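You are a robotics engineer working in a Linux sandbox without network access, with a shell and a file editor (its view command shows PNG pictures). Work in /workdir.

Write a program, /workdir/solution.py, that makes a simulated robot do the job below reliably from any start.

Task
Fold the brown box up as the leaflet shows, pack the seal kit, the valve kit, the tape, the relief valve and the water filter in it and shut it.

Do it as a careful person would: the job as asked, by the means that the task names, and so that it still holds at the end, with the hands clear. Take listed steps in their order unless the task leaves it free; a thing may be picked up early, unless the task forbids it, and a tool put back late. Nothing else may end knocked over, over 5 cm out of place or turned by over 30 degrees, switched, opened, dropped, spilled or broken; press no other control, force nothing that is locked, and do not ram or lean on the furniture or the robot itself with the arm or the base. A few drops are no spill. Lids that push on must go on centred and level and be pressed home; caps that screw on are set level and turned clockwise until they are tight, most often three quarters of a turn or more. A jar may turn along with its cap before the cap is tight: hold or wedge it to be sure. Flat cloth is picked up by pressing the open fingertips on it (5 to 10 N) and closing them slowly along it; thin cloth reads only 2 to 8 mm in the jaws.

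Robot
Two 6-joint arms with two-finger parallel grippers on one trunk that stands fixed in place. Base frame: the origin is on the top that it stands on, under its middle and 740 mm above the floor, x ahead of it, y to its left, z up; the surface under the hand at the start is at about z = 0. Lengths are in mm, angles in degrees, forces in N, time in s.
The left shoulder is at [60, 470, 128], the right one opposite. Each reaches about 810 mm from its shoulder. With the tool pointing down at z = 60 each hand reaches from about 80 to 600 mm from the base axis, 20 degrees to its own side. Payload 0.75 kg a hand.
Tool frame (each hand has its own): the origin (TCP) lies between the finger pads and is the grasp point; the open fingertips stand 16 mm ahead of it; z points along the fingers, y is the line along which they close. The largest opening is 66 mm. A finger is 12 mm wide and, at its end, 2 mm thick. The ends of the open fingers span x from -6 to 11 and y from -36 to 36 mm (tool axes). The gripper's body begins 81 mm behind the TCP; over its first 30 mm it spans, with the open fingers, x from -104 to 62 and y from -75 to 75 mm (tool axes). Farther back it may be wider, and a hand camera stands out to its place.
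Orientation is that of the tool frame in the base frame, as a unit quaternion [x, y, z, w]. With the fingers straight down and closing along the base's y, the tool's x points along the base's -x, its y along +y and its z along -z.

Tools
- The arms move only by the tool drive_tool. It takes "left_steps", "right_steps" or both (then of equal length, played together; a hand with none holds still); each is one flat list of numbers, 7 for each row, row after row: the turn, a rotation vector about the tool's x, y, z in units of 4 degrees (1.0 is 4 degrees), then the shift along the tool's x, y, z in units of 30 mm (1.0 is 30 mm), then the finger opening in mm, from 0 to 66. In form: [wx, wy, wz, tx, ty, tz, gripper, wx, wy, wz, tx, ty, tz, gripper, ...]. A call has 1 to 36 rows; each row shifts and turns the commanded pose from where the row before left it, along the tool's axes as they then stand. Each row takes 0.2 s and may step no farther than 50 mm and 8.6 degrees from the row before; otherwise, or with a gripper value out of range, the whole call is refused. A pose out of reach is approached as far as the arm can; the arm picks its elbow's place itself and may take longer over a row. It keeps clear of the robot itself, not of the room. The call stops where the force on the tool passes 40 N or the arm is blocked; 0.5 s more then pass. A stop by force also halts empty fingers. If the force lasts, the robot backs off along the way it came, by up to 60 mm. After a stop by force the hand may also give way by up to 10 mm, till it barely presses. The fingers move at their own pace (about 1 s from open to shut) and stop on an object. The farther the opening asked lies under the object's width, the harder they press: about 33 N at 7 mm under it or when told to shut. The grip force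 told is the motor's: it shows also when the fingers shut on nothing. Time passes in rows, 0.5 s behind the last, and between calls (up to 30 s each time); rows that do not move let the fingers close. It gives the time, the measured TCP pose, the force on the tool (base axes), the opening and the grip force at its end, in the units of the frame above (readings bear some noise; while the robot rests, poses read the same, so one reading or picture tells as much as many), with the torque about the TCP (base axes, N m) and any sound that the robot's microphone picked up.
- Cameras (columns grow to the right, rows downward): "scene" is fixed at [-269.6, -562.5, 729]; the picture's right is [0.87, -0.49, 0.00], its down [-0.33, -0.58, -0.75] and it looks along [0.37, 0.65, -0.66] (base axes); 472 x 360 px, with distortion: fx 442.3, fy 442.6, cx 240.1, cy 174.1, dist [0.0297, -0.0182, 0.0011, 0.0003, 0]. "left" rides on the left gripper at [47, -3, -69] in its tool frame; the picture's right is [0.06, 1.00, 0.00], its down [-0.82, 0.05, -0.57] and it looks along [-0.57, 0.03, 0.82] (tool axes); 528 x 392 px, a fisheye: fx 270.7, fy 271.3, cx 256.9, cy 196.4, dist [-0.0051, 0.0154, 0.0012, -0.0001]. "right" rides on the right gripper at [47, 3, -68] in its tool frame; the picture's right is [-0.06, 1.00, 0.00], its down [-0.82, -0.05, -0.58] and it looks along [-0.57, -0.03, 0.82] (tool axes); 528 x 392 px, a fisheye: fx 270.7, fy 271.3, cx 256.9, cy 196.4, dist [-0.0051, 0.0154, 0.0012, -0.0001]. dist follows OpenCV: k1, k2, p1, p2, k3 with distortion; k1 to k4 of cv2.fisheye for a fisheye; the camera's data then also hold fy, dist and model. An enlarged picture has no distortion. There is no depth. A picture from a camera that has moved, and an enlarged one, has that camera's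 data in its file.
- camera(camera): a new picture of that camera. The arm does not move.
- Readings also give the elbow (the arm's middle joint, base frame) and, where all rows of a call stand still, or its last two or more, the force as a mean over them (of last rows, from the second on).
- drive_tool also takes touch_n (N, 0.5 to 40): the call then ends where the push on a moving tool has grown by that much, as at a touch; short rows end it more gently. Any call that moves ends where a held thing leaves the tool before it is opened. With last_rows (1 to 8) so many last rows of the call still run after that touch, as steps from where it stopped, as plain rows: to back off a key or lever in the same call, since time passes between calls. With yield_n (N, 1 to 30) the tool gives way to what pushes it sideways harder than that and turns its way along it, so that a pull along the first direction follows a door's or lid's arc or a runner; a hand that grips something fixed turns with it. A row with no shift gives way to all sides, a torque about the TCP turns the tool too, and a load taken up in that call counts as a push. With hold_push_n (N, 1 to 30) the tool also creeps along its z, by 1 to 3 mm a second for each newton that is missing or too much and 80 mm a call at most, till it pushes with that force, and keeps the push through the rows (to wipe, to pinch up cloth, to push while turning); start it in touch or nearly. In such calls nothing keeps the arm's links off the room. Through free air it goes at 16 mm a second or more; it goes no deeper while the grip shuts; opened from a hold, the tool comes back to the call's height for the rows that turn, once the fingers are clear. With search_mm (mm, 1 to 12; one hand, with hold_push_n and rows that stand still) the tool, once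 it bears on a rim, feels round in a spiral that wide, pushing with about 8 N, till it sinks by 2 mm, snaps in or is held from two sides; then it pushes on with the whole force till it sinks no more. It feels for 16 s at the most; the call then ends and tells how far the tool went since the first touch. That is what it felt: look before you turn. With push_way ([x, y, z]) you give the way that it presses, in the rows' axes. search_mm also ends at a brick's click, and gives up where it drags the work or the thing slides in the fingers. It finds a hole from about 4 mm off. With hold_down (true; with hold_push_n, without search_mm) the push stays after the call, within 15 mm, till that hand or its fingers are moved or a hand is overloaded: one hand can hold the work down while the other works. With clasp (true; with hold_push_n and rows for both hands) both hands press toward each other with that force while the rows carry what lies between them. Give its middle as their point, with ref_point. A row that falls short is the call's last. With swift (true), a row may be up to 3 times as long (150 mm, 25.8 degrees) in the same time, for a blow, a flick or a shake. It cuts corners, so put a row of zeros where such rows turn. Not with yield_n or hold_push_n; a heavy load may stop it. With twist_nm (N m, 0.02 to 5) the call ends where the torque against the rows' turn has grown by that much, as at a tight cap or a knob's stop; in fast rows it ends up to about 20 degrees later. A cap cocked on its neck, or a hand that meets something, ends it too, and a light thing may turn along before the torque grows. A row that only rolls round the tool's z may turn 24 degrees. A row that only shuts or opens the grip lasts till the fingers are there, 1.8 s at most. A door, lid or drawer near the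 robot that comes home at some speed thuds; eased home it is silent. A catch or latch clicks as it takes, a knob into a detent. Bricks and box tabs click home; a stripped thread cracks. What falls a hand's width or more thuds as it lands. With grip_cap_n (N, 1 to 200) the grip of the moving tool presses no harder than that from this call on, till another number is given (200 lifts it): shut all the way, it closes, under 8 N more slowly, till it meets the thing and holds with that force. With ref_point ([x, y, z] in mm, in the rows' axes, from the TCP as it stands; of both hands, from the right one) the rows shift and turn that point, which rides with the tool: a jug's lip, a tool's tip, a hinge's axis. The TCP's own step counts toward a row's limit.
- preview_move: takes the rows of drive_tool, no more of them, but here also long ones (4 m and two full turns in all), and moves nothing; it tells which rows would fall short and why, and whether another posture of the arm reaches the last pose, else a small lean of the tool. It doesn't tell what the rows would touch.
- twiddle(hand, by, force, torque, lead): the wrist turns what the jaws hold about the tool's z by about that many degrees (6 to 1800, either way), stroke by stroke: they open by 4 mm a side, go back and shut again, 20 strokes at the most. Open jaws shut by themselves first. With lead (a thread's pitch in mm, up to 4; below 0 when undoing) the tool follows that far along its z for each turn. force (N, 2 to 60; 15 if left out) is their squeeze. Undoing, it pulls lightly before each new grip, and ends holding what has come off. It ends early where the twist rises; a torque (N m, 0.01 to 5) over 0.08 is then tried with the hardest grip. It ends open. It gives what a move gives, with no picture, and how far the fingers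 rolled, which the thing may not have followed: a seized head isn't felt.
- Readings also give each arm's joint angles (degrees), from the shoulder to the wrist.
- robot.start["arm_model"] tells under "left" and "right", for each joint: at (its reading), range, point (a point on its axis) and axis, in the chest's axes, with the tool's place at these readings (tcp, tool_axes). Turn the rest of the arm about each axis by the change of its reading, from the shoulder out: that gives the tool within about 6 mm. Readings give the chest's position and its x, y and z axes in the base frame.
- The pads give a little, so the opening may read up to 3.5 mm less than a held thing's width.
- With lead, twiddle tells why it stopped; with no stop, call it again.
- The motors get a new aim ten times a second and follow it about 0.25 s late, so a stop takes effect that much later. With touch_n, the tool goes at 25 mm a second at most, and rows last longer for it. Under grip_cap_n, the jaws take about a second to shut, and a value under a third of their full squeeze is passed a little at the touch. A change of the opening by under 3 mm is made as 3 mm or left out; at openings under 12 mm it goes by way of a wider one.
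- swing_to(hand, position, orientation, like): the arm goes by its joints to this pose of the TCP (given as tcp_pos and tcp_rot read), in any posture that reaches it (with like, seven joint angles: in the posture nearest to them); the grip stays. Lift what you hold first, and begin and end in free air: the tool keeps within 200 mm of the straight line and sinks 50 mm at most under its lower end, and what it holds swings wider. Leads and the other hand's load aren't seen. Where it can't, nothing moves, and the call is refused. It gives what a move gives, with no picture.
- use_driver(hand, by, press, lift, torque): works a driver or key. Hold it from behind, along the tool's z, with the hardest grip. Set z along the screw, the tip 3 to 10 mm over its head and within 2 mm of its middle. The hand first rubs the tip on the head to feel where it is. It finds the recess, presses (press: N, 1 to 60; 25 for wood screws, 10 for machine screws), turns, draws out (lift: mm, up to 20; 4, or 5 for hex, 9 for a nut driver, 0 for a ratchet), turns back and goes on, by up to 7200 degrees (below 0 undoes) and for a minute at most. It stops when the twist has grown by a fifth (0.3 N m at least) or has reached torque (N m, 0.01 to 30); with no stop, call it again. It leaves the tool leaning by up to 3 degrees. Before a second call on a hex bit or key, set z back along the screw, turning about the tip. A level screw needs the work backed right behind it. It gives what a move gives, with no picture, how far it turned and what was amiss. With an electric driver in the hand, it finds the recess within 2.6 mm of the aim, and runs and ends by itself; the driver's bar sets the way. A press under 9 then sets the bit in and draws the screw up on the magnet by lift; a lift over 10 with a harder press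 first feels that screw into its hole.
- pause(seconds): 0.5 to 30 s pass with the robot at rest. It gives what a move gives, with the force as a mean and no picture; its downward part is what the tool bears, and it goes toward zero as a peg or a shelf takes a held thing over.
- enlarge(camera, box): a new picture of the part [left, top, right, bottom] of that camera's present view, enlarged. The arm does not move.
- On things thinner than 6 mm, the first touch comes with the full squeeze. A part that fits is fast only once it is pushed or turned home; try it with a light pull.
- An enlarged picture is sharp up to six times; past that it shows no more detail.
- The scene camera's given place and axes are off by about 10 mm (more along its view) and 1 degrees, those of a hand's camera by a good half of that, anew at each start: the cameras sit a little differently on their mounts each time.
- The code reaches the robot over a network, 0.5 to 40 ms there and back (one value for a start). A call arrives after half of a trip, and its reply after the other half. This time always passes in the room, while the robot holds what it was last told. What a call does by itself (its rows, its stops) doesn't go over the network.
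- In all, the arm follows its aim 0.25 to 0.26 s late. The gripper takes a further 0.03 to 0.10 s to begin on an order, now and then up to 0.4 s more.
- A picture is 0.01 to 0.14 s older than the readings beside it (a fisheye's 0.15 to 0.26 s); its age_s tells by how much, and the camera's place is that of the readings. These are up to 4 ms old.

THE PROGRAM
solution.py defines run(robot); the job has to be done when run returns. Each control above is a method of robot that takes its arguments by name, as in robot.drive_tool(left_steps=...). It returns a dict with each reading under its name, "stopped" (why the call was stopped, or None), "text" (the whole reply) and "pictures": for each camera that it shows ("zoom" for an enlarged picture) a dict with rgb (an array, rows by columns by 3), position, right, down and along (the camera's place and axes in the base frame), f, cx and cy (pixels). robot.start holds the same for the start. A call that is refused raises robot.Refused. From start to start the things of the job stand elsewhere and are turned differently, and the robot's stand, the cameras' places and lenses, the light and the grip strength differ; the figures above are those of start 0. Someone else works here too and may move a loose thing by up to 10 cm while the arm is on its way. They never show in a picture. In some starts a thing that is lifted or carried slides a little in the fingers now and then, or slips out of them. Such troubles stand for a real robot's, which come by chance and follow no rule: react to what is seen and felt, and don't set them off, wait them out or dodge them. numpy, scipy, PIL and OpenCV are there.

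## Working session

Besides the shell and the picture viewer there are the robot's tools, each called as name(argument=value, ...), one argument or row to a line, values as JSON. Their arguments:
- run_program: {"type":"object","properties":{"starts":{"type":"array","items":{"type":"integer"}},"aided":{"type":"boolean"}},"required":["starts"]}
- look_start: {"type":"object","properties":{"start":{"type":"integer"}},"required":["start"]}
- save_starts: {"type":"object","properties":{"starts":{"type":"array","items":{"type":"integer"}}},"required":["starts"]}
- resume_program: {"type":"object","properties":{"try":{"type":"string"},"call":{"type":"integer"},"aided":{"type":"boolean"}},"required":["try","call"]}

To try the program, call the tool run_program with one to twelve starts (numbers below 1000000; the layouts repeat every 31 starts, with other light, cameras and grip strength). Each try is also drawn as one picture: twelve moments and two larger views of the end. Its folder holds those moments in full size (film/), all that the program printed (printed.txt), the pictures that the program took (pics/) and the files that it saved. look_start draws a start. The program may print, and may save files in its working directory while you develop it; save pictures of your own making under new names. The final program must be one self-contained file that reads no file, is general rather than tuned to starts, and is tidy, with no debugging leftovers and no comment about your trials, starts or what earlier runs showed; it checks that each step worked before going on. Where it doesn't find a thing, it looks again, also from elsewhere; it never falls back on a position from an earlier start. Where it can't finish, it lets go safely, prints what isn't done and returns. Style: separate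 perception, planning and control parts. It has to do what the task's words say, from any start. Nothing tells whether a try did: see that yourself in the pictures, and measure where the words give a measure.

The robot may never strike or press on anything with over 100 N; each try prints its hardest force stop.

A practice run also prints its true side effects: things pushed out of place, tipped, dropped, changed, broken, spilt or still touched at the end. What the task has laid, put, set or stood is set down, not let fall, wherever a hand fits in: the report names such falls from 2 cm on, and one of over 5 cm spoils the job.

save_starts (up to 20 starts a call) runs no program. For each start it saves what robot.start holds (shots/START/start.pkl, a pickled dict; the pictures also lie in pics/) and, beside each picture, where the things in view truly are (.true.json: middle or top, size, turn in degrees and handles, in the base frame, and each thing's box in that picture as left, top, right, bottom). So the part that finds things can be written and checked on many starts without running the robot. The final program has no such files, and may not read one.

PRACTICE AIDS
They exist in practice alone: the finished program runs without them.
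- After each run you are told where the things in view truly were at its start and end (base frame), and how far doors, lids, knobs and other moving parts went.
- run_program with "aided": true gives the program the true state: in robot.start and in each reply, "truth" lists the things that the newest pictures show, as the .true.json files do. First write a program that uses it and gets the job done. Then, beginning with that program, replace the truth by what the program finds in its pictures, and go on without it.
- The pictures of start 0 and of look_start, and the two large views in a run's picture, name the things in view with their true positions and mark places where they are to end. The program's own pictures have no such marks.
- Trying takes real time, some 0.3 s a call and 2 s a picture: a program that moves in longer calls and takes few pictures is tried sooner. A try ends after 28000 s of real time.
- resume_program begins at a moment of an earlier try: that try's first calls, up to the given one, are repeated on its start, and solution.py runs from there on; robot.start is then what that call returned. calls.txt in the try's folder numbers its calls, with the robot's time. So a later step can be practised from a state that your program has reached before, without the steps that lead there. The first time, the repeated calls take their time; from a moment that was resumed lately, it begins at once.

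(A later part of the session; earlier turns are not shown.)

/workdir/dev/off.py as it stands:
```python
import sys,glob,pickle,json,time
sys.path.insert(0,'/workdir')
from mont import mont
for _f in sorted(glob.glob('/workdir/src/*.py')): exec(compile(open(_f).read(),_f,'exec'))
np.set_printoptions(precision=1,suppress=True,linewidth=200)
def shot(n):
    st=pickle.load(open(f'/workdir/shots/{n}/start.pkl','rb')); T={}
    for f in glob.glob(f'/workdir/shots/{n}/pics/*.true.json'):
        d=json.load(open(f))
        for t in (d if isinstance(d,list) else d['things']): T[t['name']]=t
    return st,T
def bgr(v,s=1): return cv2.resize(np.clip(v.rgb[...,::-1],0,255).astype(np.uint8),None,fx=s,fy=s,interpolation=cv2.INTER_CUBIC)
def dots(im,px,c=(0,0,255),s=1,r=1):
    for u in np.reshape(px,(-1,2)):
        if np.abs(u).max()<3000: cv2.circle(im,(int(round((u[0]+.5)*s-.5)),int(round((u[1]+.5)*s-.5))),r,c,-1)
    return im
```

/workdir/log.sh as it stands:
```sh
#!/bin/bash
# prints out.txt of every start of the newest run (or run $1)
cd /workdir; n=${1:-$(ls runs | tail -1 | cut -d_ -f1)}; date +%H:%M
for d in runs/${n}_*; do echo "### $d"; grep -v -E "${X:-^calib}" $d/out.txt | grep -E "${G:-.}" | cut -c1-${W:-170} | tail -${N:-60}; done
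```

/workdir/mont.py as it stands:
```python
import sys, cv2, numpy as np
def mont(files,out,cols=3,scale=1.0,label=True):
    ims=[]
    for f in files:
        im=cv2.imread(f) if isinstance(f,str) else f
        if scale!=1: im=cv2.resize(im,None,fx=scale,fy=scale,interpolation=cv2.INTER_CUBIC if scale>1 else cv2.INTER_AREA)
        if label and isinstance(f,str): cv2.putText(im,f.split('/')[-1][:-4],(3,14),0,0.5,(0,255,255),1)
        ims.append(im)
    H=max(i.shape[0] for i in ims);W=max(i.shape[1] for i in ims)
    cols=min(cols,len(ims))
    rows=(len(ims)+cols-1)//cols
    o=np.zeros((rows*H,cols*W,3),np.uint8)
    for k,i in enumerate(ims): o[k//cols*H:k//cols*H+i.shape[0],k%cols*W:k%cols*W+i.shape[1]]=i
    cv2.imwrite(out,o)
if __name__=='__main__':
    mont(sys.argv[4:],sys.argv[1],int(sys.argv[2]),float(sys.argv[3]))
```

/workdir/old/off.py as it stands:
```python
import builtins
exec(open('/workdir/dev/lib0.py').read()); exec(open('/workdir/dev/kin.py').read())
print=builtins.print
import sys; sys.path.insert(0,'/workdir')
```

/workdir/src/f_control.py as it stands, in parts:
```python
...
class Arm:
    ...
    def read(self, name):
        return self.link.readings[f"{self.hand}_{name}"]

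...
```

run_program(
  starts=[17,4,2],
  aided=true,
)

```text
start 17: the program ran to its end; ended at 617 s after 330 calls; force stops 0; side effects: kit box front is still touched; kit box inner is still touched; picture: runs/045_start17/film.png
truly, at the start (base frame, mm): brown box middle [73.0, 154.0, 2.0], turned 4.0 degrees; seal kit middle [59.0, -198.0, 22.0], turned -3.0 degrees; brown box inside top [73.0, 156.0, 3.0], turned 4.0 degrees; valve kit middle [58.0, -298.0, 22.0], turned 2.0 degrees; tape middle [159.0, -199.0, 21.0], turned -91.0 degrees; relief valve middle [163.0, -299.0, 23.0], turned -91.0 degrees; water filter middle [248.0, -250.0, 23.0], turned -1.0 degrees; spares board middle [143.0, -249.0, 6.0], turned -91.0 degrees; brown box right lid wing middle [181.0, 376.0, 2.0], turned to 0.0 degrees (shut 90.0, open 0.0); box leaflet middle [385.0, 135.0, 133.0], turned -95.0 degrees; brown box right back ear middle [198.0, 270.0, 2.0], turned to 0.0 degrees (shut 90.0, open 0.0); orange t-shirt middle [617.0, -284.0, 46.0], its own corners (two of the hem, then the upper outer ends) [[518.0, -241.0, 2.0], [550.0, -259.0, 1.0], [520.0, -323.0, 30.0], [520.0, -309.0, 4.0]], the middle of its top edge [675.0, -305.0, 79.0], 12% lying open; brown box lid middle [59.0, 365.0, 2.0], turned to 0.0 degrees (shut 90.0, open 0.0); brown box right side middle [206.0, 163.0, 2.0], turned to 0.0 degrees (shut 90.0, open 0.0)
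truly, at the end (base frame, mm): brown box middle [158.0, 29.0, 3.0], turned 4.0 degrees; seal kit middle [59.0, -198.0, 22.0], turned -3.0 degrees; brown box inside top [158.0, 31.0, 4.0], turned 4.0 degrees; valve kit middle [58.0, -298.0, 22.0], turned 2.0 degrees; tape middle [159.0, -199.0, 21.0], turned -91.0 degrees; relief valve middle [163.0, -299.0, 23.0], turned -91.0 degrees; water filter middle [248.0, -250.0, 23.0], turned -1.0 degrees; brown box wall top middle [164.0, -50.0, 55.0], turned to 79.3 degrees (shut 90.0, open 0.0); brown box inner wall middle [164.0, -47.0, 30.0], turned to 101.1 degrees (shut 90.0, open 0.0); brown box front wall middle [164.0, -53.0, 28.0], turned to 89.7 degrees (shut 90.0, open 0.0); brown box lid flap middle [140.0, 251.0, 168.0], turned to 62.5 degrees (shut 90.0, open 0.0); brown box right front ear middle [240.0, -44.0, 27.0], turned to 89.6 degrees (shut 90.0, open 0.0); brown box right side middle [263.0, 37.0, 29.0], turned to 91.3 degrees (shut 90.0, open 0.0); brown box left side middle [52.0, 20.0, 29.0], turned to 91.4 degrees (shut 90.0, open 0.0); brown box lid middle [144.0, 205.0, 92.0], turned to 5.7 degrees (shut 90.0, open 0.0); brown box right lid wing middle [256.0, 203.0, 107.0], turned to 62.5 degrees (shut 90.0, open 0.0)
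truly, parts that move: brown box right lid wing turns from 90 (shut) to 0 (open) degrees: 0 at the start, -0.5 to 113.5 on the way, 62.5 at the end; brown box right back ear turns from 90 (shut) to 0 (open) degrees: 0 at the start, -68 to 154.1 on the way, 88.8 at the end; brown box lid turns from 90 (shut) to 0 (open) degrees: 0 at the start, -0.6 to 17.9 on the way, 5.7 at the end; brown box right side turns from 90 (shut) to 0 (open) degrees: 0 at the start, 0 to 157.8 on the way, 91.3 at the end; brown box back wall turns from 90 (shut) to 0 (open) degrees: -0 at the start, -1 to 0.9 on the way, 0.1 at the end; brown box right front ear turns from 90 (shut) to 0 (open) degrees: -0 at the start, -68 to 150.5 on the way, 89.6 at the end; brown box front wall turns from 90 (shut) to 0 (open) degrees: -0 at the start, -1.1 to 90.3 on the way, 89.7 at the end; brown box inner wall turns from 90 (shut) to 0 (open) degrees: -0 at the start, -0.5 to 106.9 on the way, 101.1 at the end

start 4: the program ran to its end; ended at 566 s after 311 calls; force stops 0; side effects: kit box front is still touched; kit box inner is still touched; picture: runs/045_start4/film.png
truly, at the start (base frame, mm): brown box middle [56.0, 180.0, 2.0], turned 6.0 degrees; seal kit middle [27.0, -151.0, 22.0], turned 3.0 degrees; brown box inside top [56.0, 182.0, 3.0], turned 6.0 degrees; valve kit middle [36.0, -251.0, 22.0], turned 8.0 degrees; tape middle [126.0, -142.0, 21.0], turned -85.0 degrees; relief valve middle [141.0, -241.0, 23.0], turned -85.0 degrees; water filter middle [221.0, -183.0, 23.0], turned 5.0 degrees; brown box right lid wing middle [154.0, 407.0, 2.0], turned to 0.0 degrees (shut 90.0, open 0.0); orange t-shirt middle [616.0, -284.0, 46.0], its own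 corners (two of the hem, then the upper outer ends) [[518.0, -241.0, 2.0], [550.0, -260.0, 1.0], [520.0, -324.0, 30.0], [520.0, -309.0, 4.0]], the middle of its top edge [675.0, -305.0, 79.0], 12% lying open; brown box right back ear middle [176.0, 302.0, 2.0], turned to 0.0 degrees (shut 90.0, open 0.0); spares board middle [116.0, -193.0, 6.0], turned -85.0 degrees; brown box right side middle [188.0, 195.0, 2.0], turned to 0.0 degrees (shut 90.0, open 0.0); box leaflet middle [450.0, 85.0, 133.0], turned -98.0 degrees; brown box lid middle [33.0, 390.0, 2.0], turned to 0.0 degrees (shut 90.0, open 0.0)
truly, at the end (base frame, mm): brown box middle [208.0, 33.0, 2.0], turned -4.0 degrees; seal kit middle [27.0, -151.0, 22.0], turned 3.0 degrees; brown box inside top [208.0, 34.0, 4.0], turned -4.0 degrees; valve kit middle [36.0, -251.0, 22.0], turned 8.0 degrees; tape middle [126.0, -142.0, 21.0], turned -85.0 degrees; relief valve middle [141.0, -241.0, 23.0], turned -85.0 degrees; water filter middle [221.0, -183.0, 23.0], turned 5.0 degrees; brown box wall top middle [203.0, -46.0, 55.0], turned to 79.5 degrees (shut 90.0, open 0.0); brown box inner wall middle [203.0, -43.0, 30.0], turned to 100.9 degrees (shut 90.0, open 0.0); brown box front wall middle [203.0, -49.0, 28.0], turned to 89.7 degrees (shut 90.0, open 0.0); brown box lid flap middle [222.0, 254.0, 170.0], turned to 59.7 degrees (shut 90.0, open 0.0); brown box right front ear middle [279.0, -51.0, 28.0], turned to 89.6 degrees (shut 90.0, open 0.0); brown box right side middle [313.0, 26.0, 29.0], turned to 91.3 degrees (shut 90.0, open 0.0); brown box lid middle [219.0, 207.0, 94.0], turned to 3.8 degrees (shut 90.0, open 0.0); brown box right lid wing middle [329.0, 189.0, 109.0], turned to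 62.6 degrees (shut 90.0, open 0.0); brown box left side middle [101.0, 39.0, 29.0], turned to 89.9 degrees (shut 90.0, open 0.0)
truly, parts that move: brown box right lid wing turns from 90 (shut) to 0 (open) degrees: 0 at the start, -0.2 to 113.6 on the way, 62.6 at the end; brown box right back ear turns from 90 (shut) to 0 (open) degrees: 0 at the start, -70.8 to 155 on the way, 90.1 at the end; brown box right side turns from 90 (shut) to 0 (open) degrees: 0 at the start, 0 to 158.7 on the way, 91.3 at the end; brown box lid turns from 90 (shut) to 0 (open) degrees: 0 at the start, -2.6 to 20.5 on the way, 3.8 at the end; brown box back wall turns from 90 (shut) to 0 (open) degrees: -0 at the start, -0.9 to 0.9 on the way, 0 at the end; brown box right front ear turns from 90 (shut) to 0 (open) degrees: -0 at the start, -70.8 to 150.4 on the way, 89.6 at the end; brown box front wall turns from 90 (shut) to 0 (open) degrees: -0 at the start, -0.2 to 90.4 on the way, 89.7 at the end; brown box wall top turns from 90 (shut) to 0 (open) degrees: -0 at the start, -0.2 to 97.4 on the way, 79.5 at the end

start 2: the program ran to its end; ended at 568 s after 304 calls; force stops 0; side effects: kit box front is still touched; kit box inner is still touched; picture: runs/045_start2/film.png
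truly, at the start (base frame, mm): brown box middle [186.0, -96.0, 2.0], turned -165.0 degrees; seal kit middle [210.0, 186.0, 22.0], turned 177.0 degrees; brown box inside top [186.0, -98.0, 3.0], turned -165.0 degrees; valve kit middle [212.0, 286.0, 22.0], turned -178.0 degrees; tape middle [110.0, 189.0, 21.0], turned 89.0 degrees; relief valve middle [107.0, 289.0, 23.0], turned 89.0 degrees; water filter middle [21.0, 241.0, 23.0], turned 179.0 degrees; brown box lid flap middle [265.0, -395.0, 2.0], turned to 0.0 degrees (shut 90.0, open 0.0); brown box left lid wing middle [359.0, -272.0, 2.0], turned to 0.0 degrees (shut 90.0, open 0.0); brown box lid middle [240.0, -300.0, 2.0], turned to -0.0 degrees (shut 90.0, open 0.0); brown box right lid wing middle [123.0, -335.0, 2.0], turned to 0.0 degrees (shut 90.0, open 0.0); brown box left back ear middle [342.0, -166.0, 2.0], turned to 0.0 degrees (shut 90.0, open 0.0); brown box back wall middle [214.0, -201.0, 2.0], turned to -0.0 degrees (shut 90.0, open 0.0); spares board middle [126.0, 239.0, 6.0], turned 89.0 degrees; brown box right back ear middle [85.0, -234.0, 2.0], turned to 0.0 degrees (shut 90.0, open 0.0)
truly, at the end (base frame, mm): brown box middle [177.0, -28.0, 3.0], turned 173.0 degrees; seal kit middle [210.0, 186.0, 22.0], turned 177.0 degrees; brown box inside top [177.0, -30.0, 4.0], turned 173.0 degrees; valve kit middle [212.0, 286.0, 22.0], turned -178.0 degrees; tape middle [110.0, 189.0, 21.0], turned 89.0 degrees; relief valve middle [107.0, 289.0, 23.0], turned 89.0 degrees; water filter middle [21.0, 241.0, 23.0], turned 179.0 degrees; brown box wall top middle [186.0, 50.0, 55.0], turned to 79.7 degrees (shut 90.0, open 0.0); brown box inner wall middle [186.0, 47.0, 30.0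], turned to 100.7 degrees (shut 90.0, open 0.0); brown box front wall middle [187.0, 53.0, 28.0], turned to 89.7 degrees (shut 90.0, open 0.0); brown box left front ear middle [262.0, 41.0, 28.0], turned to 89.6 degrees (shut 90.0, open 0.0); brown box lid flap middle [151.0, -255.0, 163.0], turned to 60.6 degrees (shut 90.0, open 0.0); brown box left side middle [283.0, -40.0, 29.0], turned to 91.3 degrees (shut 90.0, open 0.0); brown box right side middle [72.0, -16.0, 29.0], turned to 91.3 degrees (shut 90.0, open 0.0); brown box lid middle [157.0, -206.0, 89.0], turned to 6.6 degrees (shut 90.0, open 0.0); brown box left lid wing middle [268.0, -208.0, 105.0], turned to 63.4 degrees (shut 90.0, open 0.0)
truly, parts that move: brown box lid flap turns from 90 (shut) to 0 (open) degrees: 0 at the start, -15.6 to 109.3 on the way, 60.6 at the end; brown box left lid wing turns from 90 (shut) to 0 (open) degrees: 0 at the start, 0 to 115.2 on the way, 63.4 at the end; brown box lid turns from 90 (shut) to 0 (open) degrees: -0 at the start, -0.6 to 19.1 on the way, 6.6 at the end; brown box right lid wing turns from 90 (shut) to 0 (open) degrees: 0 at the start, 0 to 113.3 on the way, 48.2 at the end; brown box left back ear turns from 90 (shut) to 0 (open) degrees: 0 at the start, -71.8 to 155.3 on the way, 90.2 at the end; brown box back wall turns from 90 (shut) to 0 (open) degrees: -0 at the start, -0.9 to 1.4 on the way, -0.7 at the end; brown box right back ear turns from 90 (shut) to 0 (open) degrees: 0 at the start, -69.8 to 150.3 on the way, 88.5 at the end; brown box inner wall turns from 90 (shut) to 0 (open) degrees: -0 at the start, -0.5 to 108.9 on the way, 100.7 at the end
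```

```bash
cd /workdir && X='^(calib|pair|way|down|push|lift|over|grip|slide|merit)' N=42 W=150 ./log.sh
```

```text
13:45
### runs/045_start17
meas #212 t387 [-0.1  0.1  0.7] front 1/1
meas #220 t400 [-0.2  0.   0.6] front 10/7
meas #228 t411 [-0.1 -0.5  0.7] front 44/40
CHECKPOINT s7 call 230 t 414.6 [157 198 1] front=40 rim=7 inner=1 rs=92 rbe=89 rfe=89 ls~90 lbe=88 lfe=86
berth [156.5  32.    5.5] 4
slid   #235 l (100.7 -135.5 36.9) e(3.7 -6.4 3.5) F(-2 5 1) g2 [159 25 5 t1] front=40 rim=7 inner~1 back=1 rs=92 rbe=89 rfe=89 ls~90 lbe=88 lfe~86
meas #241 t432 [-1.1 -0.8 -0.2] rs 90/92
CHECKPOINT s8 call 242 t 433.5 [157 25 5] front=39 rim~6 inner~1 rs=92 rbe=89 rfe=89 ls~90 lbe=88 lfe~86
meas #249 t441 [-1.  -0.5 -0.2] front 43/39
rolled #252 r (4.5 -52.9 18.3) e(4.5 2.9 1.6) F(-2 -4 3) g36 [157 25 5] front=89 rim=97 inner=56 rs=91 rbe=89 rfe=90 ls~90 lbe=88 lfe=90
0      #253 r (4.4 -71.0 17.5) e(4.4 4.0 3.5) F(-3 -12 3) g21 [157 25 5] front=89 rim=94 inner=66 rs=91 rbe=89 rfe=90 ls~90 lbe=88 lfe=90
9      #254 r (4.7 -75.3 18.8) e(4.7 -0.3 4.8) F(1 1 5) g11 [157 25 5] front=90 rim=70 inner=107 rs=91 rbe=89 rfe=90 ls~90 lbe=88 lfe=90
0      #255 r (4.6 -76.5 17.6) e(4.6 -1.5 3.6) F(-4 -19 10) g8 [157 26 5] front=90 rim=75 inner=106 rs=91 rbe=89 rfe=90 ls~90 lbe=88 lfe=90
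9      #256 r (4.8 -75.3 17.2) e(4.8 -0.3 3.2) F(2 4 4) g10 [157 26 5] front=90 rim=73 inner=106 rs=91 rbe=89 rfe=90 ls~90 lbe=88 lfe=90
  ! ['heard: click, click']
0      #257 r (4.8 -75.9 16.2) e(4.8 -0.9 2.2) F(-4 -18 7) g8 [157 26 5] front=90 rim=80 inner=100 rs=91 rbe=89 rfe=90 ls~90 lbe=88 lfe=90
CHECKPOINT s9 call 260 t 462.6 [157 26 5] front=90 rim=80 inner=99 rs=91 rbe=89 rfe=90 ls~90 lbe=88 lfe=90
meas #265 t468 [-0.4 -0.1 -0.1]
rocked #269 r (1.2 -84.1 28.2) e(1.2 -2.4 0.6) F(2 6 -2) g8 [158 18 5 t20] front=90 rim=80 inner=100 rs=91 rbe=89 rfe=90 ls=89 lbe~88 lfe=90
behind #272 l (52.0 332.0 83.6) e(2.0 -1.2 -0.3) F(-1 12 1) g0 [159 17 4 t20] front=90 rim=80 inner=100 lid=-1 rs=91 rbe~89 rfe=90 ls=89 lbe~88 lfe=90
up     #274 l (48.6 20.4 226.3) e(-1.4 -9.1 9.2) F(-1 6 -2) g0 [157 30 4 t4] front=90 rim=81 inner=100 lid=18 flap=2 rs=91 rbe~89 rfe=90 ls~89 lbe~88 
meas #280 t498 [-0.1 -0.2  0.2] back 46/0 lid 4/6
CHECKPOINT s10 call 281 t 499.6 [158 30 4 t2] front=90 rim=80 inner=100 lid=6 flap=1 rs=91 rbe~89 rfe=90 ls=89 lbe~88 lfe=90
held   #286 l (-88.6 175.4 149.4) e(-0.2 -0.4 -2.0) F(-2 -1 1) g2 [159 30 4 t2] front=90 rim=80 inner=100 lid=3 flap=-17 rs=91 rbe~89 rfe=90 ls~89 lw=
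off    #289 l (-115.9 195.8 175.1) e(1.3 -1.1 -0.4) F(2 -1 -3) g30 [159 29 4 t1] front=90 rim=80 inner=101 lid~5 flap=-5 rs=91 rbe~89 rfe=90 ls=89 lw=
swept  #290 l (-113.1 192.0 133.4) e(-2.1 -1.6 -0.4) F(-4 -1 2) g44 [160 29 3 t1] front=90 rim=80 inner=101 lid=5 flap=-5 rs=91 rbe~89 rfe=90 ls~89 lw
flat   #292 l (-84.6 193.4 131.6) e(-1.6 -0.3 -2.2) F(-5 -2 1) g13 [168 29 0 t1] front=90 rim=80 inner=101 lid=5 flap=-5 rs=91 rbe~89 rfe=90 ls~89 lw=
meas #297 t538 [1.6 0.  2.4] lw 65/63 back 47/0 lid -4/5
CHECKPOINT s11 call 298 t 539.5 [163 30 2 t2] front=90 rim=80 inner=101 lid~5 flap=-5 rs=91 rbe~89 rfe=90 ls=89 lw=63 lbe~88 lfe=90
held   #305 l (88.6 188.3 143.5) e(0.2 1.5 -1.9) F(5 -2 1) g2 [161 30 3 t2] front=90 rim=80 inner=101 lid=6 flap=-15 rs=91 rw=114 rbe~89 rfe=90 ls~89 
off    #308 l (117.3 210.2 168.0) e(0.1 -0.1 0.9) F(0 -1 -4) g30 [160 30 3 t2] front=90 rim=80 inner=101 lid~3 flap=-5 rs=91 rw=62 rbe~89 rfe=90 ls=89
swept  #309 l (115.0 204.4 126.6) e(4.0 1.9 0.7) F(6 0 -0) g44 [157 30 5 t1] front=90 rim=80 inner=101 lid~3 flap=-5 rs=91 rw=68 rbe~89 rfe=90 ls=89 l
flat   #311 l (90.7 204.9 128.6) e(7.7 2.4 2.7) F(7 2 2) g13 [154 30 7] front=90 rim=80 inner=101 lid=5 flap=-5 rs=91 rw=87 rbe~89 rfe=90 ls~89 lw~63 
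meas #316 t590 [-1.3  4.1  0.4] rw 72/62 back 46/0 lid -2/5
  BAD {'right wing': 62.5}
CHECKPOINT s12 call 317 t 591.2 [156 29 5 t1] front=90 rim=80 inner=101 lid~5 flap=-5 rs=91 rw=62 rbe~89 rfe=90 ls=91 lw~63 lbe~88 lfe=90
held   #322 l (45.1 234.2 119.1) e(5.1 -7.2 1.5) F(-0 6 4) g2 [158 28 4] front=90 rim=79 inner=101 lid=6 flap=108 rs=91 rw=62 rbe~89 rfe=90 ls~91 lw~6
off    #325 l (44.2 203.2 204.1) e(4.2 -5.4 1.8) F(-1 5 -2) g30 [158 29 4 t1] front=90 rim=79 inner=101 lid=6 flap=62 rs=91 rw~62 rbe~89 rfe=90 ls=91 
meas #329 t616 [-0.2  1.6  1.2] back 47/0 flap 60/62 lid -3/6
  BAD {'lid': 5.7}
CHECKPOINT s13 call 330 t 617.3 [158 29 4 t1] front=90 rim=79 inner=101 lid=6 flap=62 rs=91 rw~62 rbe~89 rfe=90 ls=91 lw~63 lbe~88 lfe=90
real 1033 cpu 23 [158 29 4 t1] front=90 rim=79 inner=101 lid=6 flap=62 rs=91 rw~62 rbe~89 rfe=90 ls=91 lw~63 lbe~88 lfe=90
### runs/045_start2
meas #196 t364 [ 0.2 -0.6 -0.1] front 12/7
meas #204 t375 [ 0.1  1.1 -0.1] front 45/40
CHECKPOINT s7 call 206 t 378.8 [162 -211 179] front=39 rim=11 inner=2 rs=92 rbe=88 rfe=88 ls=92 lbe=90 lfe=89
berth [175.  -25.  174.5] 14
slid   #211 r (-117.7 -183.2 39.6) e(-2.4 -6.0 6.2) F(2 8 1) g2 [178 -22 175 t2] front=39 rim=11 inner=2 back=1 rs=92 rbe=88 rfe=88 ls=92 lbe=90 lfe=8
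meas #217 t394 [0.  0.5 0. ] ls 90/92
CHECKPOINT s8 call 218 t 395.6 [179 -22 175] front=38 rim=10 inner=2 rs~92 rbe=88 rfe=88 ls=92 lbe=90 lfe=89
meas #225 t404 [ 0.1  0.7 -0.1] front 45/38
  BAD {'front': 38.5}
rolled #228 l (-3.1 -51.5 20.9) e(-3.1 4.3 4.2) F(2 -1 6) g36 [178 -22 175] front=89 rim=98 inner=52 rs~92 rbe=88 rfe=90 ls=91 lbe=90 lfe=90
0      #229 l (-3.4 -70.8 17.9) e(-3.4 4.2 3.9) F(3 -13 3) g22 [179 -22 175] front=89 rim=96 inner=64 rs~92 rbe=88 rfe=90 ls=91 lbe=90 lfe=90
9      #230 l (-3.9 -74.8 18.9) e(-3.9 0.2 4.9) F(-2 1 4) g12 [179 -23 175] front=90 rim=70 inner=104 rs~92 rbe=88 rfe=90 ls=91 lbe=90 lfe=90
0      #231 l (-3.9 -76.2 17.8) e(-3.9 -1.2 3.8) F(5 -17 7) g8 [179 -24 175] front=90 rim=72 inner=108 rs~92 rbe=88 rfe=90 ls=91 lbe=90 lfe=90
9      #232 l (-4.1 -74.8 17.7) e(-4.1 0.2 3.7) F(-3 5 6) g10 [179 -24 175] front=90 rim=70 inner=109 rs~92 rbe=88 rfe=90 ls=91 lbe=90 lfe=90
  ! ['heard: click, click']
0      #233 l (-4.2 -75.9 16.7) e(-4.2 -0.9 2.7) F(6 -17 6) g8 [179 -24 175] front=90 rim=80 inner=100 rs~92 rbe=88 rfe=90 ls=91 lbe=90 lfe=90
CHECKPOINT s9 call 236 t 425.6 [179 -24 175] front=90 rim=80 inner=99 rs~92 rbe=88 rfe=90 ls=91 lbe=90 lfe=90
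meas #241 t431 [-0.1  0.4 -0.2]
rocked #245 l (0.2 -83.9 27.8) e(0.2 -2.2 0.2) F(-2 6 -2) g9 [179 -17 174 t20] front=90 rim=80 inner=100 back~-1 rs=91 rbe=88 rfe=90 ls=91 lbe=90 lfe=
behind #248 r (-53.5 334.4 84.2) e(-3.5 1.2 0.4) F(2 14 2) g0 [180 -14 174 t20] front=90 rim=80 inner=100 back~-1 lid=-1 rs=91 rbe~88 rfe=90 ls=91 lbe
up     #250 r (-52.6 22.2 225.7) e(-2.6 -7.3 8.6) F(0 4 -1) g0 [178 -30 174 t4] front=90 rim=81 inner=99 back~-1 lid=19 flap=2 rs=91 rbe~88 rfe=90 ls=
meas #256 t461 [0.7 2.7 0. ] back 50/-1 lid -2/7
  BAD {'lid': 6.7}
CHECKPOINT s10 call 257 t 462.3 [178 -29 174 t3] front=90 rim=81 inner=100 back~-1 lid=7 flap=2 rs=91 rbe~88 rfe=90 ls=91 lbe~90 lfe=90
held   #262 r (91.4 159.6 159.3) e(3.0 -0.7 -0.2) F(2 -2 0) g2 [177 -29 173 t2] front=90 rim=81 inner=100 back~-1 lid=4 flap=-16 rs~91 rw=113 rbe~88 r
off    #265 r (117.2 176.8 186.4) e(0.1 -1.7 0.6) F(-1 -0 -4) g30 [177 -29 173 t2] front=90 rim=80 inner=100 back~-1 lid~6 flap=-4 rs=91 rw=61 rbe~88 
swept  #266 r (111.1 180.1 145.7) e(0.1 0.1 1.8) F(2 -4 1) g44 [177 -29 174 t2] front=90 rim=80 inner=100 back~-1 lid=6 flap=-4 rs~91 rw=61 rbe~88 rfe
flat   #268 r (84.6 179.6 144.5) e(1.6 -0.3 0.5) F(2 -2 2) g12 [192 -27 179 t1] front=90 rim=80 inner=100 back~-1 lid=7 flap=-4 rs~91 rw=31 rbe~88 rfe
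meas #273 t502 [-0.6 -1.9  1. ] rw 75/48 back 45/-1 lid 4/7
  BAD {'right wing': 48.2}
CHECKPOINT s11 call 274 t 503.3 [181 -29 175 t2] front=90 rim=80 inner=100 back~-1 lid~7 flap=-4 rs=91 rw=48 rbe~88 rfe=90 ls=91 lbe~90 lfe=90
held   #279 r (-86.8 178.6 152.8) e(1.7 0.8 2.5) F(-3 -1 2) g2 [181 -31 175 t2] front=90 rim=80 inner=100 back~-1 lid=8 flap=-5 rs~91 rw~48 rbe~88 rfe
off    #282 r (-116.1 199.7 176.6) e(1.0 0.6 2.5) F(1 -0 -3) g30 [180 -30 175 t2] front=90 rim=80 inner=100 back~-1 lid~8 flap=-4 rs=91 rw~48 rbe~88 r
swept  #283 r (-114.5 197.0 136.7) e(-3.5 1.7 4.4) F(-5 -0 2) g44 [176 -30 174 t2] front=90 rim=80 inner=100 back~-1 lid~8 flap=-4 rs=91 rw~48 rbe~88 
flat   #285 r (-85.8 197.8 136.2) e(-2.8 2.5 3.9) F(-6 -0 0) g13 [170 -29 171] front=90 rim=80 inner=100 back~-1 lid=7 flap=-4 rs~91 rw~48 rbe~88 rfe=
meas #290 t544 [-1.7 -0.5  0.1] lw 63/64 back 46/-1 lid 1/7
CHECKPOINT s12 call 291 t 544.9 [174 -29 173 t1] front=90 rim=80 inner=100 back~-1 lid~7 flap~-4 rs=91 rw~48 rbe=88 rfe=90 ls=91 lw=64 lbe=90 lfe=90
held   #296 r (-44.0 234.2 121.4) e(-4.0 -2.6 -1.7) F(-1 14 7) g2 [178 -26 174] front=90 rim=80 inner=101 back~-1 lid=12 flap=109 rs=91 rw~48 rbe~88 r
off    #299 r (-40.2 191.3 205.4) e(-0.2 -7.4 -2.1) F(1 6 -3) g30 [177 -28 173 t1] front=90 rim=80 inner=101 back~-1 lid=7 flap=61 rs=91 rw~48 rbe~88 
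meas #303 t567 [-0.4 -0.9  0.7] back 41/-1 flap 60/61 lid 2/7
CHECKPOINT s13 call 304 t 568.2 [177 -28 173 t1] front=90 rim=80 inner=101 back~-1 lid=7 flap=61 rs=91 rw~48 rbe~88 rfe=90 ls=91 lw=63 lbe~90 lfe=90
real 976 cpu 21 [177 -28 173 t1] front=90 rim=80 inner=101 back~-1 lid=7 flap=61 rs=91 rw~48 rbe~88 rfe=90 ls=91 lw=63 lbe~90 lfe=90
### runs/045_start4
slid   #214 l (141.5 -162.3 37.4) e(2.7 -5.5 3.9) F(-4 7 -0) g2 [202 29 -2 t1] front=40 rim=11 inner~1 back=1 rs=92 rbe=90 rfe=89 ls~92 lbe=90 lfe~84
meas #220 t388 [-2.3 -1.8 -0.8] rs 86/92
  BAD {'right side': 91.9}
CHECKPOINT s8 call 221 t 388.9 [202 29 -2] front=39 rim=10 inner~1 rs=92 rbe=90 rfe=89 ls~92 lbe=90 lfe~84
meas #228 t397 [-2.9 -3.1 -0.9] front 47/41
rolled #231 r (2.7 -50.1 21.3) e(2.7 5.6 4.6) F(-1 -2 5) g36 [202 29 -2] front=89 rim=97 inner=51 rs=91 rbe=90 rfe=90 ls~92 lbe=90 lfe=90
0      #232 r (3.0 -69.2 17.2) e(3.0 5.8 3.2) F(-3 -14 1) g22 [202 29 -2] front=89 rim=97 inner=63 rs=91 rbe=90 rfe=90 ls~92 lbe=90 lfe=90
9      #233 r (3.0 -72.4 18.7) e(3.0 2.6 4.7) F(0 1 4) g15 [202 30 -2] front=89 rim=75 inner=96 rs=91 rbe=90 rfe=90 ls~92 lbe=90 lfe=90
0      #234 r (3.2 -71.9 17.5) e(3.2 3.1 3.5) F(-4 -16 2) g15 [202 30 -2] front=90 rim=73 inner=98 rs=91 rbe=90 rfe=90 ls~92 lbe=90 lfe=90
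9      #235 r (3.0 -73.5 18.2) e(3.0 1.5 4.2) F(1 2 4) g11 [202 31 -2] front=90 rim=69 inner=109 rs=91 rbe=90 rfe=90 ls~92 lbe=90 lfe=90
0      #236 r (3.4 -74.0 17.1) e(3.4 1.0 3.1) F(-3 -17 4) g9 [202 31 -2] front=90 rim=69 inner=110 rs=91 rbe=90 rfe=90 ls~92 lbe=90 lfe=90
9      #237 r (3.4 -72.9 17.6) e(3.4 2.1 3.6) F(1 3 3) g11 [202 31 -2] front=90 rim=68 inner=110 rs=91 rbe=90 rfe=90 ls~92 lbe=90 lfe=90
  ! ['heard: click, click']
0      #238 r (3.6 -73.7 16.9) e(3.6 1.3 2.9) F(-3 -16 2) g8 [202 31 -2] front=90 rim=80 inner=100 rs=91 rbe=90 rfe=90 ls~92 lbe=90 lfe=90
CHECKPOINT s9 call 241 t 422.0 [202 31 -2] front=90 rim=80 inner=100 rs=91 rbe=90 rfe=90 ls~92 lbe=90 lfe=90
meas #246 t427 [-2.8 -2.2 -1. ]
rocked #250 r (0.9 -81.8 26.8) e(0.9 -0.0 -0.8) F(1 7 -3) g9 [201 25 -2 t20] front=90 rim=80 inner=101 rs=91 rbe~90 rfe=90 ls=90 lbe~90 lfe=90
behind #253 l (3.2 336.1 83.7) e(3.2 2.9 -0.2) F(-3 14 3) g0 [202 22 -3 t20] front=90 rim=80 inner=101 lid=-1 rs=91 rbe~90 rfe=90 ls=90 lbe~90 lfe=90
up     #255 l (2.2 21.5 220.0) e(2.2 -8.0 2.9) F(-3 6 -2) g0 [203 37 -3 t5] front=90 rim=80 inner=100 lid=20 flap=2 rs=91 rbe~90 rfe=90 ls=90 lbe~90 l
meas #261 t457 [-0.4 -4.7 -0.6] back 50/0 lid 1/8
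  BAD {'lid': 7.6}
CHECKPOINT s10 call 262 t 458.5 [203 38 -3 t3] front=90 rim=80 inner=101 lid=8 flap=2 rs=91 rbe~90 rfe=90 ls=90 lbe~90 lfe=90
held   #267 l (-89.2 158.0 155.5) e(-0.7 1.9 -5.8) F(-4 3 -1) g2 [206 34 -3 t2] front=90 rim=80 inner=101 lid=-3 flap=-17 rs=91 rbe~90 rfe=90 ls~90 lw
off    #270 l (-114.5 173.4 187.4) e(2.7 -0.0 -0.8) F(-1 0 -4) g30 [205 35 -3 t2] front=90 rim=80 inner=101 lid~2 flap=-6 rs=91 rbe~90 rfe=90 ls=90 lw
swept  #271 l (-110.8 176.1 144.7) e(0.2 -0.1 -1.7) F(-5 4 -2) g44 [207 35 -5 t2] front=90 rim=80 inner=101 lid=3 flap=-6 rs=91 rbe~90 rfe=90 ls~90 lw
  ! ['stopped in row 9 (left hand): the held thing left the tool; the commanded pose is now the measured one']
flat   #274 l (-83.0 176.2 147.9) e(0.0 0.0 1.5) F(1 1 -3) g12 [222 32 -13 t1] front=90 rim=80 inner=101 lid=6 flap~-6 rs=91 rbe~90 rfe=90 ls=90 lw=44
meas #279 t496 [ 0.  -0.5  0.8] lw 98/54 back 49/0 lid -2/6
  BAD {'left wing': 54.5}
CHECKPOINT s11 call 280 t 497.4 [213 34 -6 t2] front=90 rim=80 inner=101 lid~6 flap~-6 rs=91 rbe=90 rfe=90 ls=90 lw=54 lbe~90 lfe=90
held   #286 l (87.8 179.7 148.8) e(-0.7 1.7 -2.3) F(6 -2 1) g2 [212 34 -5 t2] front=90 rim=80 inner=101 lid=5 flap=-16 rs=91 rw=114 rbe~90 rfe=90 ls~9
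off    #289 l (116.9 200.1 172.0) e(-0.3 0.0 -2.3) F(-0 -1 -5) g30 [211 34 -5 t2] front=90 rim=80 inner=101 lid~4 flap=-6 rs=91 rw=62 rbe~90 rfe=90 ls
swept  #290 l (112.9 198.6 129.9) e(1.9 3.5 -2.8) F(4 -0 -1) g44 [207 34 -3 t1] front=90 rim=80 inner=101 lid~4 flap=-6 rs=91 rw=71 rbe~90 rfe=90 ls=9
flat   #292 l (84.2 199.9 130.6) e(1.2 4.8 -2.1) F(6 -0 2) g13 [202 33 -1] front=90 rim=80 inner=101 lid=4 flap=-6 rs=91 rw=92 rbe~90 rfe=90 ls~90 lw~
meas #297 t538 [-0.7 -1.1 -2. ] rw 87/63 back 46/0 lid -1/4
  BAD {'right wing': 62.6}
CHECKPOINT s12 call 298 t 539.7 [205 34 -3 t1] front=90 rim=80 inner=101 lid~4 flap~-6 rs=91 rw=63 rbe=90 rfe=90 ls=90 lw~54 lbe~90 lfe=90
held   #303 l (49.8 239.9 121.5) e(9.8 0.8 1.1) F(-3 14 6) g2 [209 30 -5] front=90 rim=80 inner=101 lid=6 flap=110 rs=91 rw=63 rbe~90 rfe=90 ls~90 lw~
off    #306 l (37.4 195.8 204.3) e(-2.6 -7.5 -0.9) F(-3 6 -3) g30 [208 33 -4] front=90 rim=80 inner=101 lid=4 flap=60 rs=91 rw=63 rbe~90 rfe=90 ls~90 
meas #310 t564 [-0.  -0.6 -0.3] back 42/0 flap 60/60 lid 2/4
CHECKPOINT s13 call 311 t 565.6 [208 33 -4] front=90 rim=80 inner=101 lid=4 flap=60 rs=91 rw=63 rbe~90 rfe=90 ls~90 lw~54 lbe~90 lfe=90
real 979 cpu 21 [208 33 -4] front=90 rim=80 inner=101 lid=4 flap=60 rs=91 rw=63 rbe~90 rfe=90 ls~90 lw~54 lbe~90 lfe=90
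```

View /workdir/runs/045_start17/film.png

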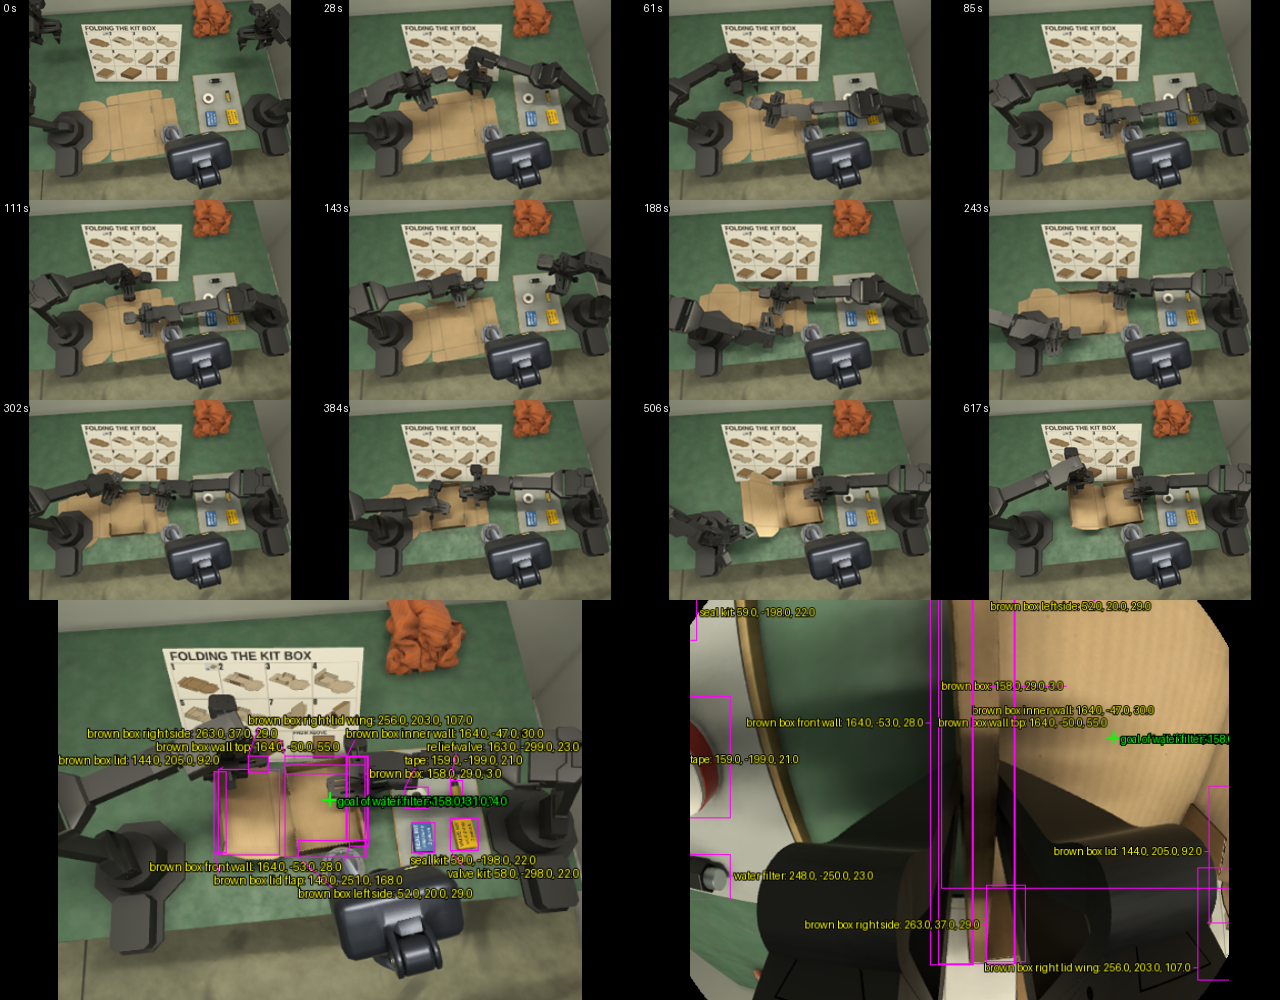

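```bash
cd /workdir && python3 - <<'E'
import pickle
exec(open('dev/off.py').read())
LOG,PICS=pickle.load(open('runs/045_start17/log.pkl','rb'))
for d,b,T,seen,call in PICS[-12::3]:
    print(call,'back wall' in seen,T.get('back wall'))
print(PICS[-1][3], [p[3] for p in PICS[-3:-1]])
E
```

```text
278 False {'name': 'brown box back wall', 'centre': [148.0, 134.0, 2.0], 'moves': 'turns', 'axis': [1.0, 0.08, 0.0], 'pivot': [150.0, 107.0, 2.0], 'now': 0.1, 'shut_open': [90.0, 0.0]}
295 False {'name': 'brown box back wall', 'centre': [148.0, 134.0, 2.0], 'moves': 'turns', 'axis': [1.0, 0.08, 0.0], 'pivot': [150.0, 107.0, 2.0], 'now': 0.1, 'shut_open': [90.0, 0.0]}
314 False {'name': 'brown box back wall', 'centre': [148.0, 134.0, 2.0], 'moves': 'turns', 'axis': [1.0, 0.08, 0.0], 'pivot': [150.0, 107.0, 2.0], 'now': 0.1, 'shut_open': [90.0, 0.0]}
327 False {'name': 'brown box back wall', 'centre': [148.0, 134.0, 2.0], 'moves': 'turns', 'axis': [1.0, 0.08, 0.0], 'pivot': [150.0, 107.0, 2.0], 'now': 0.1, 'shut_open': [90.0, 0.0]}
['brown box', 'seal kit', 'inside', 'valve kit', 'tape', 'relief valve', 'water filter', 'wall top', 'inner wall', 'front wall', 'lid flap', 'right front ear', 'left front ear', 'right side', 'left side', 'lid'] [['brown box', 'seal kit', 'inside', 'valve kit', 'tape', 'relief valve', 'water filter', 'wall top', 'inner wall', 'front wall', 'lid flap', 'right front ear', 'left front ear', 'right side', 'left side', 'lid'], ['brown box', 'seal kit', 'inside', 'valve kit', 'tape', 'relief valve', 'water filter', 'wall top', 'inner wall', 'front wall', 'lid flap', 'right front ear', 'left front ear', 'right side', 'left side', 'lid']]
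```

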